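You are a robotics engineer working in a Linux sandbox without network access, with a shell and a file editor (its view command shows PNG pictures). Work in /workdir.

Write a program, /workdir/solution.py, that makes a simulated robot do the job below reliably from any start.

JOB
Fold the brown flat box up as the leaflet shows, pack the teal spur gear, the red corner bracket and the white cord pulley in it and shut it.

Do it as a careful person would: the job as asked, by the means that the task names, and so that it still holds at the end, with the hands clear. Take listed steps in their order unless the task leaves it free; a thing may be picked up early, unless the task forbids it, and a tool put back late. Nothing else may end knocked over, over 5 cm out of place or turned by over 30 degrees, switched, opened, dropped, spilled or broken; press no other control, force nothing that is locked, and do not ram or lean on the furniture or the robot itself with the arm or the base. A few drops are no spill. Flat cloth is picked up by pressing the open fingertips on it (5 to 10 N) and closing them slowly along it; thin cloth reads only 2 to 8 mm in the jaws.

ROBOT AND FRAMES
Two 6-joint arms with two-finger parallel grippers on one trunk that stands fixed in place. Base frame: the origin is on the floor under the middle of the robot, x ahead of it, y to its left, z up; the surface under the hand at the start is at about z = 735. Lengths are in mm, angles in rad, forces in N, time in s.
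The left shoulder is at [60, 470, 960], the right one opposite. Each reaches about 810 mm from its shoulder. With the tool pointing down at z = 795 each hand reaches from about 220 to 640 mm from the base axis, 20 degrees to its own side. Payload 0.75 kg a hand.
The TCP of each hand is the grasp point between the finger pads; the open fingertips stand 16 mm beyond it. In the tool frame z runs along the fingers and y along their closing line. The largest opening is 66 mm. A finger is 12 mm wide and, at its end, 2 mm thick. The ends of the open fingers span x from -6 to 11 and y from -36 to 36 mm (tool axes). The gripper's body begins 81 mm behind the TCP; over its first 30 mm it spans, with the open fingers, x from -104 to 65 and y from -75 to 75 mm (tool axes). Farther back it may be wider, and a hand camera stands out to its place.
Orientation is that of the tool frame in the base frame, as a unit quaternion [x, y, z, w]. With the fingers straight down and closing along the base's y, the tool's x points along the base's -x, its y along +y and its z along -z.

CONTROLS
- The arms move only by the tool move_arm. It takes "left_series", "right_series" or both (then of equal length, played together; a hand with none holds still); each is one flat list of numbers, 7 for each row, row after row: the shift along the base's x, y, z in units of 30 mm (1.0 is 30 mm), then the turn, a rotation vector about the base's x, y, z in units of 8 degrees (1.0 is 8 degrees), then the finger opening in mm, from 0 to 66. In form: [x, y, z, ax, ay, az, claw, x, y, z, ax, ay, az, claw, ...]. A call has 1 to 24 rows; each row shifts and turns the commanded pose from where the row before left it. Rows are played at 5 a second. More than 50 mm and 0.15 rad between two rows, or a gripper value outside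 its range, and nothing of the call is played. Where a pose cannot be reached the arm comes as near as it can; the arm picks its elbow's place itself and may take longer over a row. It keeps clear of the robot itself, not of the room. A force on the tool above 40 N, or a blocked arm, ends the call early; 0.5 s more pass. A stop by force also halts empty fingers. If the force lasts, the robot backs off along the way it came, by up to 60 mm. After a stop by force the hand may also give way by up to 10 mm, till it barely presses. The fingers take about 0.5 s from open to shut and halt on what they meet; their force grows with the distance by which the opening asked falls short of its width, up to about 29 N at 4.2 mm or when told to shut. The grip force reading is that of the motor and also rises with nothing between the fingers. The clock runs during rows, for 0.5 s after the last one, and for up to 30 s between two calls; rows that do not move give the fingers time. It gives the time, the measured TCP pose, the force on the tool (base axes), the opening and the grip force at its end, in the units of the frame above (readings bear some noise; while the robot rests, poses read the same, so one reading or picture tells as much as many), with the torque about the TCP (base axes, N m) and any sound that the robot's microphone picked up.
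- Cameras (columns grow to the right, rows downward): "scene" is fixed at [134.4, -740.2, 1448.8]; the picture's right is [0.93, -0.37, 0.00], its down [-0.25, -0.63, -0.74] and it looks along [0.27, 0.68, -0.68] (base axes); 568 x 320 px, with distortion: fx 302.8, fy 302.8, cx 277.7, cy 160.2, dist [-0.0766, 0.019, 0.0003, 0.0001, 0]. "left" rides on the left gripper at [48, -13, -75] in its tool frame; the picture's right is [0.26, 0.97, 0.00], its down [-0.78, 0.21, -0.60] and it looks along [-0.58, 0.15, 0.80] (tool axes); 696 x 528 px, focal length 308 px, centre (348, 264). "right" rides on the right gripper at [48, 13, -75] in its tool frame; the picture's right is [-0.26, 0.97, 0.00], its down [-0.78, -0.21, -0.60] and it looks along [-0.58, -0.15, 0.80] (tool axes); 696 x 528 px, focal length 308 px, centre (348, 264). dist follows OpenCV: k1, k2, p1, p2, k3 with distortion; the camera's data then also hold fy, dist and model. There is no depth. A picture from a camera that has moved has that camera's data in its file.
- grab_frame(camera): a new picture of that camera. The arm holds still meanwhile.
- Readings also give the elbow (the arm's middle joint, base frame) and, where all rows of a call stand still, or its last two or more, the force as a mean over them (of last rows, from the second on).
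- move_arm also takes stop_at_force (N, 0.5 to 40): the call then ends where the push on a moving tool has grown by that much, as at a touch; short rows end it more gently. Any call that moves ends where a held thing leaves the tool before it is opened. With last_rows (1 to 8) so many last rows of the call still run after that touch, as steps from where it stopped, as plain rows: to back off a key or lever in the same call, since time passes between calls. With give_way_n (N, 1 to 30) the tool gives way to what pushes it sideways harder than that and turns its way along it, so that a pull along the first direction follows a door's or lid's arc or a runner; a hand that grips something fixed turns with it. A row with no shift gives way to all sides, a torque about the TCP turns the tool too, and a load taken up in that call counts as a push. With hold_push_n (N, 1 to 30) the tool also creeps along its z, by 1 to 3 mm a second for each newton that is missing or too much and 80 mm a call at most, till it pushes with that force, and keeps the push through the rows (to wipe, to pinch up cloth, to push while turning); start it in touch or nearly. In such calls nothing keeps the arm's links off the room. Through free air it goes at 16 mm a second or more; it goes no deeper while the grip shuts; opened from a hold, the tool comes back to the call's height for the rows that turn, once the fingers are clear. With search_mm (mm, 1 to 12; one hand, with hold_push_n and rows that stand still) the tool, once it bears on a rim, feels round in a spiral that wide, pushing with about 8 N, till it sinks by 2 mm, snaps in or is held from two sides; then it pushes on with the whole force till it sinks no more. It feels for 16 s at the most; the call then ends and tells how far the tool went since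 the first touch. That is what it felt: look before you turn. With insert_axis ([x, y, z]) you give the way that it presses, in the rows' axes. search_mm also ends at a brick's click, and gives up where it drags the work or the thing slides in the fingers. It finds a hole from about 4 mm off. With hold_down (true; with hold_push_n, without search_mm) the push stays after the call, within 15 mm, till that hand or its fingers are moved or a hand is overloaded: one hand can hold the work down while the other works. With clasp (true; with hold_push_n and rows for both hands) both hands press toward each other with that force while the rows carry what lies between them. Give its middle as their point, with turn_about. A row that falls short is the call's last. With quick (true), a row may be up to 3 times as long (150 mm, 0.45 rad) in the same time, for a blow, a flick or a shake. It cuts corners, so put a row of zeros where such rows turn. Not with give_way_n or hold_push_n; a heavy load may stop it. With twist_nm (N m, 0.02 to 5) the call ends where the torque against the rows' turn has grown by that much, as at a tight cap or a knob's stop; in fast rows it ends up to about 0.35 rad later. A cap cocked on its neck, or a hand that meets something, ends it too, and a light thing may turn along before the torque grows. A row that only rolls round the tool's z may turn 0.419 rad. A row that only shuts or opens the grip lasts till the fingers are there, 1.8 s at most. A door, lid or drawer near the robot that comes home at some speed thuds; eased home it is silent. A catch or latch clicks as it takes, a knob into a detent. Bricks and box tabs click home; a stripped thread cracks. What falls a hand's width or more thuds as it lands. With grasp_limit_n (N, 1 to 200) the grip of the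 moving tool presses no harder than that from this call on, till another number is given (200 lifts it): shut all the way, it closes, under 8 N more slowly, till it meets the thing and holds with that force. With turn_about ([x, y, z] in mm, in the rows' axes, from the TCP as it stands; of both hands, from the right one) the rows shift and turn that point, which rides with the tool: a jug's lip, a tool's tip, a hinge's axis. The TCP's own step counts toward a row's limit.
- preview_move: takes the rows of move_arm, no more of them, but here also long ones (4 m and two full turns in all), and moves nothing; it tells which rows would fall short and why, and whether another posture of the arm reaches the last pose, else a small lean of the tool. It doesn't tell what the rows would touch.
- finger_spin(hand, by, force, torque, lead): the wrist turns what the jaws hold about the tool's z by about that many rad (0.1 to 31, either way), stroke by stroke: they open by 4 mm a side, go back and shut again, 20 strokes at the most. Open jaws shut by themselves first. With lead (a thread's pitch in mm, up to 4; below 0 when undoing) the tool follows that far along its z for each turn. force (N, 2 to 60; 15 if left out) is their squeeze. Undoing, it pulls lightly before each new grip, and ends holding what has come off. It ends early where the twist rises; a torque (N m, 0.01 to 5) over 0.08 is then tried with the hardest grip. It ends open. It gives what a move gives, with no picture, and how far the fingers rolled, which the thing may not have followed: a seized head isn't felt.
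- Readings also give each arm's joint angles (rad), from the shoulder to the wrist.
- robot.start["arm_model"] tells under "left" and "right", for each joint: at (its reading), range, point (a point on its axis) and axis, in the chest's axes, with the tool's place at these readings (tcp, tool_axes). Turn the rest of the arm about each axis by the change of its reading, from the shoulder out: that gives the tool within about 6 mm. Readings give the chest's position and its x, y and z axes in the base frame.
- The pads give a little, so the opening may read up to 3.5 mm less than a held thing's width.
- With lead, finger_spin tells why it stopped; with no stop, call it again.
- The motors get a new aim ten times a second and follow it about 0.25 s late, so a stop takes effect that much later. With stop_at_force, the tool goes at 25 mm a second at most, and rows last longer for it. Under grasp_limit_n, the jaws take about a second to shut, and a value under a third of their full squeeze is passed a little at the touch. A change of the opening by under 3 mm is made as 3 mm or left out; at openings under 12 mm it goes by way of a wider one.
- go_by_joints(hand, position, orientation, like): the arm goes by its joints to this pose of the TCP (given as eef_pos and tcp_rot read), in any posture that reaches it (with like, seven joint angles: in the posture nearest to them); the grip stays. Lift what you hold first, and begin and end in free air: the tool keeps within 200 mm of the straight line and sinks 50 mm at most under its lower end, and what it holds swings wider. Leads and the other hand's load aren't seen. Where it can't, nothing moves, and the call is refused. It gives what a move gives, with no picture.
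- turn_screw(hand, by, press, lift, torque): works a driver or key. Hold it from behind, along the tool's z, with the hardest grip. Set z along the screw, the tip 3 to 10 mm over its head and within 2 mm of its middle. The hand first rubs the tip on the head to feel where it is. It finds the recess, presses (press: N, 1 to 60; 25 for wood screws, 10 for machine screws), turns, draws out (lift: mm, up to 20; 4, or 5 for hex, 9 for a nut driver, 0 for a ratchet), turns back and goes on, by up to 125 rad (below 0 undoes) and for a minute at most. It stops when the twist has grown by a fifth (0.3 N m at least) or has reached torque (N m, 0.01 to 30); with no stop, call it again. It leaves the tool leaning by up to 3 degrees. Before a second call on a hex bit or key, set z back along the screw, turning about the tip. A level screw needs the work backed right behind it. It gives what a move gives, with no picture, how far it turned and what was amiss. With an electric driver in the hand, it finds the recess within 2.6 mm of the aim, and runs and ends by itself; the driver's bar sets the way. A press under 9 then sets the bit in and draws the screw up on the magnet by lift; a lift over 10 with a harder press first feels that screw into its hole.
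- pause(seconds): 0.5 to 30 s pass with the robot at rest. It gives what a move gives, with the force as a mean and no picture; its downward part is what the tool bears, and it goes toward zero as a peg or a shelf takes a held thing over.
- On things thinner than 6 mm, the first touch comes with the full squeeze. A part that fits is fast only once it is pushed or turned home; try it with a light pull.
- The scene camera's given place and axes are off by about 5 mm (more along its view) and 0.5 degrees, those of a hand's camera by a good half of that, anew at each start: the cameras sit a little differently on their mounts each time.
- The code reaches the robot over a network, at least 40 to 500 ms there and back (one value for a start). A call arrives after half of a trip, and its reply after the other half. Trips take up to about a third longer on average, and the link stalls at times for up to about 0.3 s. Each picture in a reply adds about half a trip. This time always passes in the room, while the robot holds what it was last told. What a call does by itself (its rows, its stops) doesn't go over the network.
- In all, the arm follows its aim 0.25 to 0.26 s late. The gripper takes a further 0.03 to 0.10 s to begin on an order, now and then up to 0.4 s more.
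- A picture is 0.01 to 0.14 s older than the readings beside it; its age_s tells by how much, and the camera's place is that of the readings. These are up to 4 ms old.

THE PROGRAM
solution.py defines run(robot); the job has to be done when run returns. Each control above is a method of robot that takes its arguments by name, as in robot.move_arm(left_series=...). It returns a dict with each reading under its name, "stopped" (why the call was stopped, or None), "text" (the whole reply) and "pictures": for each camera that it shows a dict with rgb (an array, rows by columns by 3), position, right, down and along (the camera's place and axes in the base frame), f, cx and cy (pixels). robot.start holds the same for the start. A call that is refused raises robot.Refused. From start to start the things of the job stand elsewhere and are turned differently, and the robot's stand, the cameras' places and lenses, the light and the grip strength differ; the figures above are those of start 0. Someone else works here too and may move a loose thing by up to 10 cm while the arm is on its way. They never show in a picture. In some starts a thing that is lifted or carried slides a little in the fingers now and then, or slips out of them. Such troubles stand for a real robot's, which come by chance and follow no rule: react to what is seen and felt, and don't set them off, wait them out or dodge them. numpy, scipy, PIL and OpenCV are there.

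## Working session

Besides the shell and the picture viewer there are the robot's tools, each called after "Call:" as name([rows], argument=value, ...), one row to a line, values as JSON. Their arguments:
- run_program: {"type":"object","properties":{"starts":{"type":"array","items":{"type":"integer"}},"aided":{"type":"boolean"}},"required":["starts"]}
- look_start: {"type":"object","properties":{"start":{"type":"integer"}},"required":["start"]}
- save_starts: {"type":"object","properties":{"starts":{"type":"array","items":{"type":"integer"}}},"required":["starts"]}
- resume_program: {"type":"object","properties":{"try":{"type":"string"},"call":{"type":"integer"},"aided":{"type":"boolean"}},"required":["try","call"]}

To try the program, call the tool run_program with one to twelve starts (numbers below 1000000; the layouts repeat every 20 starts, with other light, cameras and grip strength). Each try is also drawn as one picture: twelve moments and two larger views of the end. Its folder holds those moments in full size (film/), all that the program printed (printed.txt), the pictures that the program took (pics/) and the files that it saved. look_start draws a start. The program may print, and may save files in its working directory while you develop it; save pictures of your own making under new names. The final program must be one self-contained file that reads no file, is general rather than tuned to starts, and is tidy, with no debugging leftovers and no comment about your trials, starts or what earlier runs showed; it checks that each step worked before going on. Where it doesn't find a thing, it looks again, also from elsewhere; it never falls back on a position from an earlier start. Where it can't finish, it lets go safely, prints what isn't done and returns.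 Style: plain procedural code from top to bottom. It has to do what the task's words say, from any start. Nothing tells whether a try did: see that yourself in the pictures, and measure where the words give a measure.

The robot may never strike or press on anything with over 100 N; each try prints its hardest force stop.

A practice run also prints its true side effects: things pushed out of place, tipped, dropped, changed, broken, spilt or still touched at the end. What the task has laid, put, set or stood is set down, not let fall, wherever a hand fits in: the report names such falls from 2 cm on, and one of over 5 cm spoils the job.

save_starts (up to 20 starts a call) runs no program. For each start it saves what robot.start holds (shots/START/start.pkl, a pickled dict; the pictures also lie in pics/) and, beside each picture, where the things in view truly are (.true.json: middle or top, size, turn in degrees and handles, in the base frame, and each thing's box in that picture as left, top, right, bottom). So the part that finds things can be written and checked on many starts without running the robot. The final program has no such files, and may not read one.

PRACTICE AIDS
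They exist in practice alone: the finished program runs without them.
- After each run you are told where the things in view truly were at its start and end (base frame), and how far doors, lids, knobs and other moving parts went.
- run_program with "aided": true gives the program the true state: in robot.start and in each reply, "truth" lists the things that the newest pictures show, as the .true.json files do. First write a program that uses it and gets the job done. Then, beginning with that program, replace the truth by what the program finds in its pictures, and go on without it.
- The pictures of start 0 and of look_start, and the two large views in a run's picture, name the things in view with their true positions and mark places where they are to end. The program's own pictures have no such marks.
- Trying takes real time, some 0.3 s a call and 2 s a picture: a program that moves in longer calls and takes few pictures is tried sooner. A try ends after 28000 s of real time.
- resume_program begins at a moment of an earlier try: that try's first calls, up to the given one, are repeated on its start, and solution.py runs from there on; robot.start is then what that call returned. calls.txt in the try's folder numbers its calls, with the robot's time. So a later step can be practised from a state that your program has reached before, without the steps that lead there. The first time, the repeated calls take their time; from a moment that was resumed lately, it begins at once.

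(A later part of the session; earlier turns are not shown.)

```bash
cd /workdir && cat src/i_parts* 
```

```text
# ---------------------------------------------------------------- the three parts

# outline: length, width and height of what shows from above; berth: place in the box; level: of the fingertips
PARTS = {
    'red corner bracket': SimpleNamespace(outline=(56, 30, 6), berth=(0, -40), level=4, squeeze=FULL_SQUEEZE),
    'teal spur gear': SimpleNamespace(outline=(47, 47, 5), berth=(-29, 16), level=4, squeeze=FULL_SQUEEZE),
    # held gently by its upper flange, as a fingertip that reaches down to the lower one can wedge in the groove
    'white cord pulley': SimpleNamespace(outline=(42, 42, 16), berth=(31, 16), level=10, squeeze=12),
}
CELL = 5.0
PACKING_LEAN = 14


def part_mask(view, name):
    r, g, b = np.moveaxis(view.rgb, 2, 0)
    if 'teal' in name:
        mask = (r < 0.55 * g) & (b > 0.7 * g) & (g > 30)
    elif 'red' in name:
        mask = (r > 2 * g) & (b > 0.85 * g) & (r > 40)
    else:
        ground = view.mat + view.card
        around = cv2.blur(ground * g, (121, 121)) / (cv2.blur(ground, (121, 121)) + 1e-6)
        mask = (r > 0.88 * g) & (r < 1.18 * g) & (b > 0.8 * g) & (b < 1.15 * g) & (g > 1.3 * around)
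    return cv2.morphologyEx(mask.astype(np.uint8), cv2.MORPH_CLOSE, np.ones((5, 5)))


def on_level(view, uv, height):
    """Where the rays through these pixels of a hand's view meet a level plane over the table."""
    R, place = camera(view, S.x)
    rays = np.c_[(uv - view.centre) / view.focal, np.ones(len(uv))] @ R.T
    return (place + rays * (TABLE + height - place[2]) / np.minimum(rays[:, 2:], -0.05))[:, :2]


def see_part(view, name):
    """The patch of a view that is most like this part: its place, its heading and how far it is from whole."""
    length, width, height = PARTS[name].outline
    patches = []
    for contour in cv2.findContours(part_mask(view, name), cv2.RETR_EXTERNAL, cv2.CHAIN_APPROX_NONE)[0]:
        if cv2.contourArea(contour) < 120:
            continue
        rim = contour[:, 0].astype(float)
        middle, (a, b), turn = cv2.minAreaRect(on_level(view, rim, height).astype(np.float32))
        outward = rim - rim.mean(0)
        ring = rim + outward * (0.35 + 3 / (np.linalg.norm(outward, axis=1)[:, None] + 1e-6))
        misfit = abs(max(a, b) - length) + abs(min(a, b) - width)
        hidden = np.mean(sample(view.free, rim + 0.1 * outward, 0) == 0)
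        if (misfit < 30 and max(a, b) < length + 16 and sample(view.mat + view.card, ring, 0).mean() > 0.4
                and 150 < middle[0] < 780 and -250 < middle[1] < 480):
            patches.append(SimpleNamespace(place=np.array([*middle, TABLE]), heading=turn + 90 * (a < b),
                                           flaw=misfit + 100 * hidden))
    return min(patches, key=lambda patch: patch.flaw, default=None)


def survey():
    """Look over the table's left half: where the parts lie, and where there is bare mat or card."""
    S.parts, mat, card = {}, 0, 0
    for x, y, yaw in ((290, 300, -75), (290, 130, -70), (430, 170, -45), (450, 260, -15)):
        go_to('left', aim([x, y, TABLE + 215], tool(yaw), OPEN), 200)
        view = snap('left')
        mat, card = mat + from_above(view, view.mat, 0, CELL)[0], card + from_above(view, view.card, 3, CELL)[0]
        for name in PARTS:
            seen = [p for p in (see_part(view, name), S.parts.get(name)) if p]
            if seen:
                S.parts[name] = min(seen, key=lambda patch: patch.flaw)
    S.cells = np.stack(np.meshgrid(*from_above(view, view.mat, 0, CELL)[1:], indexing='ij'), -1)
    S.mat, S.card = cv2.morphologyEx((mat > 0.7).astype(np.uint8), cv2.MORPH_OPEN, np.ones((5, 5))) > 0, card > 0.7
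    patches = cv2.connectedComponents(S.mat.astype(np.uint8))[1]
    if not patches.any():
        raise LookupError('the mat is not to be found')
    S.table = cv2.convexHull(S.cells[patches == np.bincount(patches[S.mat]).argmax()].astype(np.float32))
    return len(S.parts) == len(PARTS)


def on_plate(tip, R):
    """How far the gripper's body would come into the room that the robot's own base plate needs."""
    corners = np.array([(x, side * y, -96) for x, y in ((-106, 23), (-22, 75), (22, 75), (66, 24)) for side in (1, -1)])
    x, _, z = (tip + corners @ R.T).T
    return max(0, np.minimum(186 - x, 843 - z).max())


def grip_axes(name, part, like=None):
    """Lean and tool axes for taking a part: the closing line level and across a flat side, the fingers over the
    table and clear of the other parts, and if it can be, much like some given axes."""
    radial, choices = heading('left', part.place), []
    if 'bracket' in name:
        turns = [((part.heading + 90 * k - radial + 180) % 360 - 180, 14 * (k % 2)) for k in range(4)]
    else:
        turns = [(turn, 0) for turn in range(-75, 76, 15)]
    others = [p.place for n, p in S.parts.items() if n != name]
    for (turn, cost), lean in ((t, lean) for t in turns for lean in (PACKING_LEAN, 20, 26, 32, 38)):
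        R = tool(radial + turn, lean, radial + turn)
        if abs(turn) <= 105 and all(reachable('left', part.place + z * UP, R) for z in (0, 60)):
            for finger in (part.place + side * 38 * R[:, 1] for side in (1, -1)):
                cost += sum(max(0, 42 - np.linalg.norm(finger - place)) for place in others)
                cost += 3 * np.clip(-cv2.pointPolygonTest(S.table, tuple(finger[:2].tolist()), True), 0, 10)
            cost += 0 if like is None else 8 * np.linalg.norm(unrot(R @ like.T))
            choices.append((cost + lean + 0.05 * abs(turn) + 3 * on_plate(part.place, R), lean, R))
    return min(choices, key=lambda choice: choice[0])[1:] if choices else (None, None)


def holding():
    return S.reply['left_opening'] > 10


def pick(name):
    """Take a part with the left hand, looking again from close by.  Gives the tool's lean, or None."""
    for _ in range(6):
        if name not in S.parts:
            survey()
            continue
        part = S.parts.pop(name)
        lean, R = grip_axes(name, part)
        if R is None:
            continue
        go_to('left', aim(part.place + 80 * UP, R, OPEN), 110)
        near = see_part(snap('left'), name)
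        if near and np.linalg.norm(near.place - part.place) < 25:
            part = near
            lean, R = grip_axes(name, part, R)
            if R is None:
                continue
            move(free=True, left=aim(part.place + 40 * UP, R, OPEN))
            near = see_part(snap('left'), name)
        if near is None:
            continue
        S.parts[name] = near
        turned = abs((near.heading - part.heading + 90) % 180 - 90) * ('bracket' in name)
        if np.linalg.norm(near.place - part.place) > 8 or turned > 12:
            continue
        low = near.place + (PARTS[name].level + 3 * inside(near.place)) * UP
        move(step=8, left=[aim(low + 25 * UP, R, OPEN), aim(low, R, OPEN)])
        rep(('down', name, lean), 'left')
        move(wait=5, squeeze=PARTS[name].squeeze, left=aim(low, R, 0))
        rep(('gripped', S.reply['left_opening']), 'left')
        if holding() and move(step=10, carrying=True, left=aim(low + 20 * UP, R, 0)) and holding():
            return lean
        move(wait=2, squeeze=FULL_SQUEEZE, left=aim(*S.aim['left'][:2], OPEN))
    return None


def release(name, low, R, grip):
    """Open, rise a little and see that the part stays behind; if it clings to a finger, strip it off."""
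    for again in range(4):
        if again:
            move(step=4, left=aim(low, R, grip))
            move(wait=5, squeeze=8, left=aim(low, R, 0))
        move(wait=2, squeeze=FULL_SQUEEZE, left=aim(low, R, grip))
        if again:
            move(step=4, left=[aim(low, R, grip, -force * UP) for force in (5 * again, 0)])
        move(step=4, left=aim(low + 20 * UP, R, grip))
        lying = see_part(snap('left'), name)
        say('released', name, lying and (lying.place - low)[:2], lying and lying.flaw, D.truth[name]['centre'])
        if lying and np.linalg.norm((lying.place - low)[:2]) < 14:
            return


def set_down(name, place, R, height):
    """Carry the part in the left hand to a place, lower it till it stands and let go."""
    grip = min(OPEN, S.reply['left_opening'] + 22)
    low = place + PARTS[name].level * UP
    arrived = (go_to('left', aim(low + 14 * UP, R, 0), height, carrying=True)
               and move(step=3, carrying=True, left=aim(low, R, 0, -2 * UP)) and holding())
    rep(('set', name, arrived, S.reply['left_opening']), 'left')
    if arrived:
        release(name, low, R, grip)
    else:
        move(wait=2, squeeze=FULL_SQUEEZE, left=aim(*S.aim['left'][:2], grip))
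    place, R = S.aim['left'][:2]
    move(step=15, left=aim([*place[:2], max(place[2] + 10, TABLE + 80)], R, grip))
    S.parts[name].place = np.array([*place[:2], TABLE])
    return arrived


def inside(place):
    x, y, _ = in_box(place)
    return abs(x) < 88 and abs(y) < 85


def clearance_from(mask):
    """For each cell of the table's map, the distance to the nearest marked one."""
    return cv2.distanceTransform((~mask).astype(np.uint8), cv2.DIST_L2, 5) * CELL


def cell_of(points):
    return np.round((np.asarray(points)[..., :2] - S.cells[0, 0]) / CELL).astype(np.int32)


def swept(start, goal, extra=None):
    """The cells that the box covers on its way to a pose, and an extra outline there."""
    mask, x = np.zeros(S.mat.shape, np.uint8), S.x.copy()
    for x[BOX] in route(start, goal):
        cv2.fillConvexPoly(mask, cv2.convexHull(cell_of(placed(x, EDGE, EDGE_PANEL))[:, ::-1].copy()), 1)
    if extra:
        cv2.fillConvexPoly(mask, cell_of(np.array(extra) @ rot_z(goal[2])[:2, :2].T + goal[:2])[:, ::-1].copy(), 1)
    return mask > 0


def free_spot(name, now, later):
    """The place on the mat that has most room for this part, off the zone needed now and, if it can be, later."""
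    distances = {n: np.linalg.norm(S.cells - p.place[:2], axis=2) for n, p in S.parts.items()}
    table = S.mat | (np.min(list(distances.values()), 0) < 48)
    table = cv2.morphologyEx(table.astype(np.uint8), cv2.MORPH_CLOSE, np.ones((3, 3))) > 0
    room, level = clearance_from(~table), clearance_from(~(table | S.card))
    reach = np.linalg.norm(S.cells - SHOULDER['left'][:2], axis=2)
    ahead = np.clip(cell_of(S.cells + (S.cells - SHOULDER['left'][:2]) * (55 / (reach + 1))[..., None]), 0,
                    np.array(reach.shape) - 1)
    others = np.min([d for n, d in distances.items() if n != name], 0)
    margin = np.min([room - 35, clearance_from(now) - 38, others - 60, 620 - reach, reach - 280,
                     20 * level[ahead[..., 0], ahead[..., 1]] - 1], 0)
    score = np.minimum(margin, 12) + 0.2 * np.minimum(clearance_from(later), 50) - 0.01 * distances[name]
    best = np.unravel_index(score.argmax(), score.shape)
    return np.array([*S.cells[best], TABLE]) if margin[best] > -4 else None


def shift_part(name, now, later):
    """Put a part on a free spot, where it is out of the way and within easy reach."""
    for _ in range(3):
        lean = pick(name)
        if lean is None:
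            return False
        spot = free_spot(name, now, later)
        say('spot', name, spot)
        if spot is None:
            set_down(name, S.parts[name].place, S.aim['left'][1], 20)
            return False
        radial = heading('left', spot)
        if set_down(name, spot, tool(radial, lean, radial), 30 if angle('far side') < 10 else 75):
            S.parts[name].heading = radial
            return True
    return False


def clear_away(now, later):
    """Move the parts that lie in the zone where the box is about to be worked on."""
    room = clearance_from(now)
    for _ in range(4):
        if len(S.parts) < len(PARTS) and not survey():
            continue
        in_way = [name for name, part in S.parts.items()
                  if room[tuple(cell_of(part.place))] < PARTS[name].outline[0] / 2 + 7]
        say('in way', in_way, parts_report())
        if not in_way:
            return True
        for name in in_way:
            shift_part(name, now, later)
        survey()
    return False


def pack(name):
    """Set a part down in its place in the box."""
    for _ in range(4):
        if name in S.parts and grip_axes(name, S.parts[name])[0] != PACKING_LEAN:
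            zone = swept(S.x[BOX], S.x[BOX])
            shift_part(name, zone, zone)
        lean = pick(name)
        if lean is None:
            return False
        if lean > PACKING_LEAN:
            set_down(name, S.parts[name].place, S.aim['left'][1], 20)
        elif set_down(name, at(*PARTS[name].berth, 3), box_tool(-90, lean, -90), 75):
            return True
    return False
```

```bash
cd /workdir && grep -n -i -B8 -A12 "force" runs/068_start230/dbg.txt | grep -v "^--" | cut -c1-260 | sed -n 1,70p; sed -n 372,384p runs/068_start230/calls.txt | cut -c1-400
```

```text
159-CL flap
160-look right True 79 E[370.4,-10.2,-1.2 FS85 NS84 FFE84 FBE88 NFE83 NBE87 FW90 WT90 IW90 BW36 L16 FW91 NW98 FL60] T[374,-10,-1 FS89? NS89? FFE90? FBE87 NFE90 NBE87 FW90 WT88 IW92 BW37 L15 FW97 NW89 FL55]
161-#### RESULT 7 True E[370.4,-10.2,-1.2 FS85 NS84 FFE84 FBE88 NFE83 NBE87 FW90 WT90 IW90 BW36 L16 FW91 NW98 FL60] T[374,-10,-1 FS89? NS89? FFE90? FBE87 NFE90 NBE87 FW90 WT88 IW92 BW37 L15 FW97 NW89 FL55]
162-== checkpoint s7 call 369
163-#### STEP 8 pack the parts t 933.8 real 1016
164-look left True 73 E[371.9,-11.8,-1.5 FS85 NS84 FFE84 FBE87 NFE84 NBE87 FW90 WT90 IW90 BW36 L16 FW91 NW98 FL60] T[374,-10,-1 FS89 NS89 FFE90 FBE87? NFE90 NBE87? FW90 WT88 IW92 BW37? L15 FW97 NW89 FL55]
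165-('down', 'red corner bracket', 14) l -7.7,300.6,4.0 e 0.9,-1.3,-0.0 F4 T[374,-10,-1 FS89? NS89? FFE90 FBE87? NFE90 NBE87 FW90 WT88 IW92 BW37 L15 FW97 NW89 FL55]
166-('gripped', 55.1) l -7.5,299.5,3.4 e 0.8,-0.2,0.6 F4 T[374,-10,-1 FS89? NS89? FFE90 FBE87? NFE90 NBE87 FW90 WT88 IW92 BW37 L15 FW97 NW89 FL55]
167:  ! 379 stopped in row 2 (left hand): the force on the tool passed its limit at 40 N (the readings are from after the stop); the commanded pose is now the measured one stopped in row 2 (left hand): the force on the tool passed its limit at 40 N (the readin
168-  take over left 5.6,-3.3,10.3
169-  take over right 3.4,2.1,4.9
170:TROUBLE pack ('red corner bracket',) stopped in row 2 (left hand): the force on the tool passed its limit at 40 N (the readings are from after the stop); the commanded pose is now the measured one T[374,-10,-1 FS89? NS89? FFE90 FBE87? NFE90 NBE87 FW90 WT88
171-look left True 76 E[372.1,-11.8,-1.3 FS85 NS84 FFE84 FBE87 NFE84 NBE87 FW90 WT90 IW90 BW36 L16 FW92 NW98 FL60] T[374,-10,-1 FS89 NS89 FFE90 FBE87? NFE90 NBE87? FW90 WT88 IW92 BW37? L15 FW97 NW89 FL55]
172-('down', 'teal spur gear', 14) l 95.1,263.8,1.0 e 2.1,-3.3,3.0 F8 T[374,-10,-1 FS89 NS89? FFE90 FBE87? NFE90 NBE87 FW90 WT88 IW92 BW37? L15 FW97 NW89 FL55]
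173-('gripped', 45.9) l 94.8,262.5,0.9 e 2.4,-2.0,3.1 F6 T[374,-10,-1 FS89 NS89? FFE90 FBE87? NFE90 NBE87 FW90 WT88 IW92 BW37? L15 FW97 NW89 FL55]
174-('set', 'teal spur gear', True, 45.9) l -29.9,17.6,4.5 e 0.9,-1.6,2.5 F7 T[374,-10,-1 FS89 NS89 FFE90 FBE87 NFE90 NBE87 FW90 WT88 IW92 BW37 L15? FW97? NW89? FL55]
175-released teal spur gear 0.3,-7.3 9.5 [344.0, 6.0, 746.0]
176-look left True 73 E[371.9,-11.8,-1.3 FS85 NS84 FFE84 FBE86 NFE84 NBE87 FW90 WT90 IW90 BW36 L16 FW92 NW98 FL60] T[374,-10,-1 FS89 NS89 FFE90 FBE87? NFE90 NBE87? FW90 WT88 IW92 BW37? L15 FW97 NW89 FL55]
177-('down', 'white cord pulley', 14) l -109.4,171.4,8.6 e 1.1,-1.5,1.4 F4 T[374,-10,-1 FS89? NS89 FFE90 FBE87? NFE90 NBE87 FW90 WT88 IW92 BW37? L15 FW97 NW89 FL55]
178-('gripped', 40.0) l -110.4,172.1,8.1 e 2.1,-2.2,1.9 F4 T[374,-10,-1 FS89? NS89 FFE90 FBE87? NFE90 NBE87 FW90 WT88 IW92 BW37? L15 FW97 NW89 FL55]
179-('set', 'white cord pulley', True, 40.0) l 29.1,19.5,11.4 e 1.9,-3.5,1.6 F16 T[374,-10,-1 FS89 NS89 FFE90 FBE87 NFE90 NBE87 FW90 WT88 IW92 BW37 L15? FW97? NW89? FL55]
180-released white cord pulley -1.4,-3.7 9.9 [403.0, 3.0, 746.0]
181-packed brac None 0 T[348.0, 297.0, 743.0] | gear 341.5,1.2 9 T[344.0, 6.0, 746.0] | pull 402.5,-0.7 3 T[403.0, 3.0, 746.0] T[374,-10,-1 FS89? NS89? FFE90? FBE87 NFE90 NBE87 FW90 WT88 IW92 BW37 L15 FW97 NW89 FL55]
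182-look left True 71 E[372.3,-11.9,-1.4 FS85 NS84 FFE84 FBE86 NFE84 NBE87 FW90 WT90 IW90 BW37 L16 FW92 NW98 FL60] T[374,-10,-1 FS89 NS89 FFE90 FBE87? NFE90 NBE87? FW90 WT88 IW92 BW37? L15 FW97 NW89 FL55]
372 941.2 s move_arm
373 945.4 s move_arm
374 945.5 s grab_frame
375 946.5 s move_arm
376 946.6 s grab_frame
377 948.4 s move_arm
378 951.4 s move_arm
379 952.4 s move_arm
380 953.1 s move_arm
381 954.9 s move_arm
382 956.5 s move_arm
383 958.1 s move_arm
384 962.3 s move_arm
```

```bash
cd /workdir && cat src/b_move*
```

```text
# ---------------------------------------------------------------- moving the soft arms

STIFFNESS = np.array([82, 210, 245, 43, 82, 20]) * 1000.0  # N mm / rad
# How far the joints lag their command: a constant pose offset (6), sag under three masses, friction (6).
LAG = np.array([-1, 0, -2, 0, 0, 0, -0.6, -0.9, -0.1, 4.3, 11.3, 9, 3, 3, 4])
LAG_SPREAD = np.array([1.5, 1.5, 3, 3, 3, 7, 0.15, 0.08, 0.03, 1, 1, 1, 0.7, 0.7, 1.3])
LOST_TRACK = np.diag(np.r_[[5] * 3, [10] * 3, [0] * 9] ** 2)  # doubt added when the robot has changed the command
NO_FORCE = np.zeros(3)


def lag_terms(hand, q, way):
    _, R, points, axes = chain(hand, q)
    masses = ((points[2], 2), (points[3], 3), (points[3] + 100 * R[:, 2], 6))
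    weight = np.array([np.sum(axes * np.cross(p - points, [0, 0, -9.81]), 1) * (np.arange(6) < n)
                       for p, n in masses]).T
    weight[:, 2] -= weight[:, 1]
    load = np.ones(6)
    load[1] = 0.22 + abs(weight[1] @ [1, 1.5, 1]) / 9500
    J = np.linalg.pinv(jacobian(hand, q))
    sag = weight / np.array([43, 265, 227, 10, 37, 10])[:, None]
    return np.hstack([J[:, :3], J[:, 3:] @ R / 1000, sag / 1000, np.diag(way * load) / 1000])


def learn_lag(hand):
    """After a move through free air: refine the lag model by where the arm came to rest."""
    A = lag_terms(hand, S.angles[hand], S.way[hand])
    miss = inverse(hand, *S.command[hand]) - read_angles(hand) - A @ S.lag[hand]
    if S.angles[hand][4] < 0.4 or abs(miss).max() > 0.2:
        return
    noise = np.array([1.5, 1.6, 2.2, 2.2, 2.5, 2.8]) / 1000 * np.where(abs(S.way[hand]) > 0.99, 1, 4)
    P = S.lag_cov[hand] + np.diag(LAG_SPREAD * 0.05) ** 2
    if np.linalg.norm(jacobian(hand, S.angles[hand])[:3] @ miss) > 9:
        P = P + 4 * LOST_TRACK
    K = P @ A.T @ np.linalg.inv(A @ P @ A.T + np.diag(noise ** 2))
    S.lag[hand] = S.lag[hand] + K @ miss
    S.lag_cov[hand] = P - K @ A @ P


def take_over(hand):
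    """After a stop the command is the one that bears the arm's weight where it stands."""
    q = read_angles(hand)
    S.way[hand], S.angles[hand] = np.zeros(6), q
    S.command[hand] = chain(hand, q + lag_terms(hand, q, S.way[hand]) @ S.lag[hand])[:2]
    S.lag_cov[hand] = S.lag_cov[hand] + LOST_TRACK


def steer(hand, point):
    """From now on the aims of this hand mean this point of the tool."""
    place, R, grip, force = S.aim[hand]
    S.aim[hand] = (place + R @ (point - S.point[hand]), R, grip, force)
    S.point[hand] = np.array(point, float)


def aim(place, R, grip, force=NO_FORCE):
    return np.array(place, float), R, grip, np.array(force, float)


def blend(a, b, t):
    return aim(a[0] + (b[0] - a[0]) * t, rot(unrot(b[1] @ a[1].T) * t) @ a[1], a[2] + (b[2] - a[2]) * t,
               a[3] + (b[3] - a[3]) * t)


def row_for(hand, target):
    """One row of move_arm that makes up for the joints' lag and presses with the target's force."""
    place, R, grip, force = target
    q = motor_angles(hand, place - R @ S.point[hand], R)
    S.way[hand] = np.clip(S.way[hand] + (q - S.angles[hand]) / 0.002, -1, 1)
    S.angles[hand] = q
    torque = jacobian(hand, q).T @ np.r_[force, np.cross(R @ S.point[hand], force)]
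    tcp, R = chain(hand, q + lag_terms(hand, q, S.way[hand]) @ S.lag[hand] + torque / STIFFNESS)[:2]
    shift, turn = tcp - S.command[hand][0], unrot(R @ S.command[hand][1].T)
    part = min(1, 48 / (np.linalg.norm(shift) + 1e-9), 0.145 / (np.linalg.norm(turn) + 1e-9))
    S.command[hand] = (S.command[hand][0] + part * shift, rot(part * turn) @ S.command[hand][1])
    return [float(v) for v in np.r_[part * shift / 30, part * turn / (8 * DEG), np.clip(grip, 0, OPEN)]]


def move(step=25.0, wait=0, free=False, carrying=False, squeeze=None, **paths):
    """Lead one hand or both through aims (one, or a list), by rows of at most step mm.
    Gives False if a carried thing was lost; a stop by force raises RuntimeError."""
    paths = {h: [S.aim[h]] + (p if isinstance(p, list) else [p]) for h, p in paths.items()}
    todo = []
    for i in range(1, max(len(p) for p in paths.values())):
        legs = {h: (p[min(i - 1, len(p) - 1)], p[min(i, len(p) - 1)]) for h, p in paths.items()}
        count = max(max(np.linalg.norm(b[0] - a[0]) / step, np.linalg.norm(unrot(b[1] @ a[1].T)) / 0.1,
                        np.linalg.norm(b[3] - a[3]) / 3, abs(b[2] - a[2]) / 15) for a, b in legs.values())
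        count = max(1, int(np.ceil(count - 0.01)))
        todo += [{h: blend(a, b, k / count) for h, (a, b) in legs.items()} for k in range(1, count + 1)]
    todo += todo[-1:] * wait
    while todo:
        rows, todo = todo[:24], todo[24:]
        series = {h + '_series': sum((row_for(h, r[h]) for r in rows), []) for h in rows[0]}
        S.reply = S.robot.move_arm(**series, **({'grasp_limit_n': squeeze} if squeeze else {}))
        S.clicked |= 'click' in str(S.reply.get('heard'))
        for h in re.findall(r'(left|right) hand out of reach', S.reply['text']):
            S.lag_cov[h] = S.lag_cov[h] + LOST_TRACK
        stopped = S.reply['stopped']
        if stopped:
            done = int((re.findall(r'row (\d+)', stopped) or [len(rows)])[0])
            todo = [{**S.aim, **row} for row in rows[done - 1:done] * 3 + rows[done:] + todo]
            for h in HANDS:
                take_over(h)
            if carrying or 'left the tool' not in stopped:
                for h in HANDS:
                    S.aim[h] = aim(where(h), true_tool(h, read_angles(h), S.x)[1], todo[0][h][2])
                if 'left the tool' not in stopped:
                    raise RuntimeError(stopped)
                return False
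    for h, path in paths.items():
        S.aim[h] = path[-1]
        if free:
            learn_lag(h)
    return True
```

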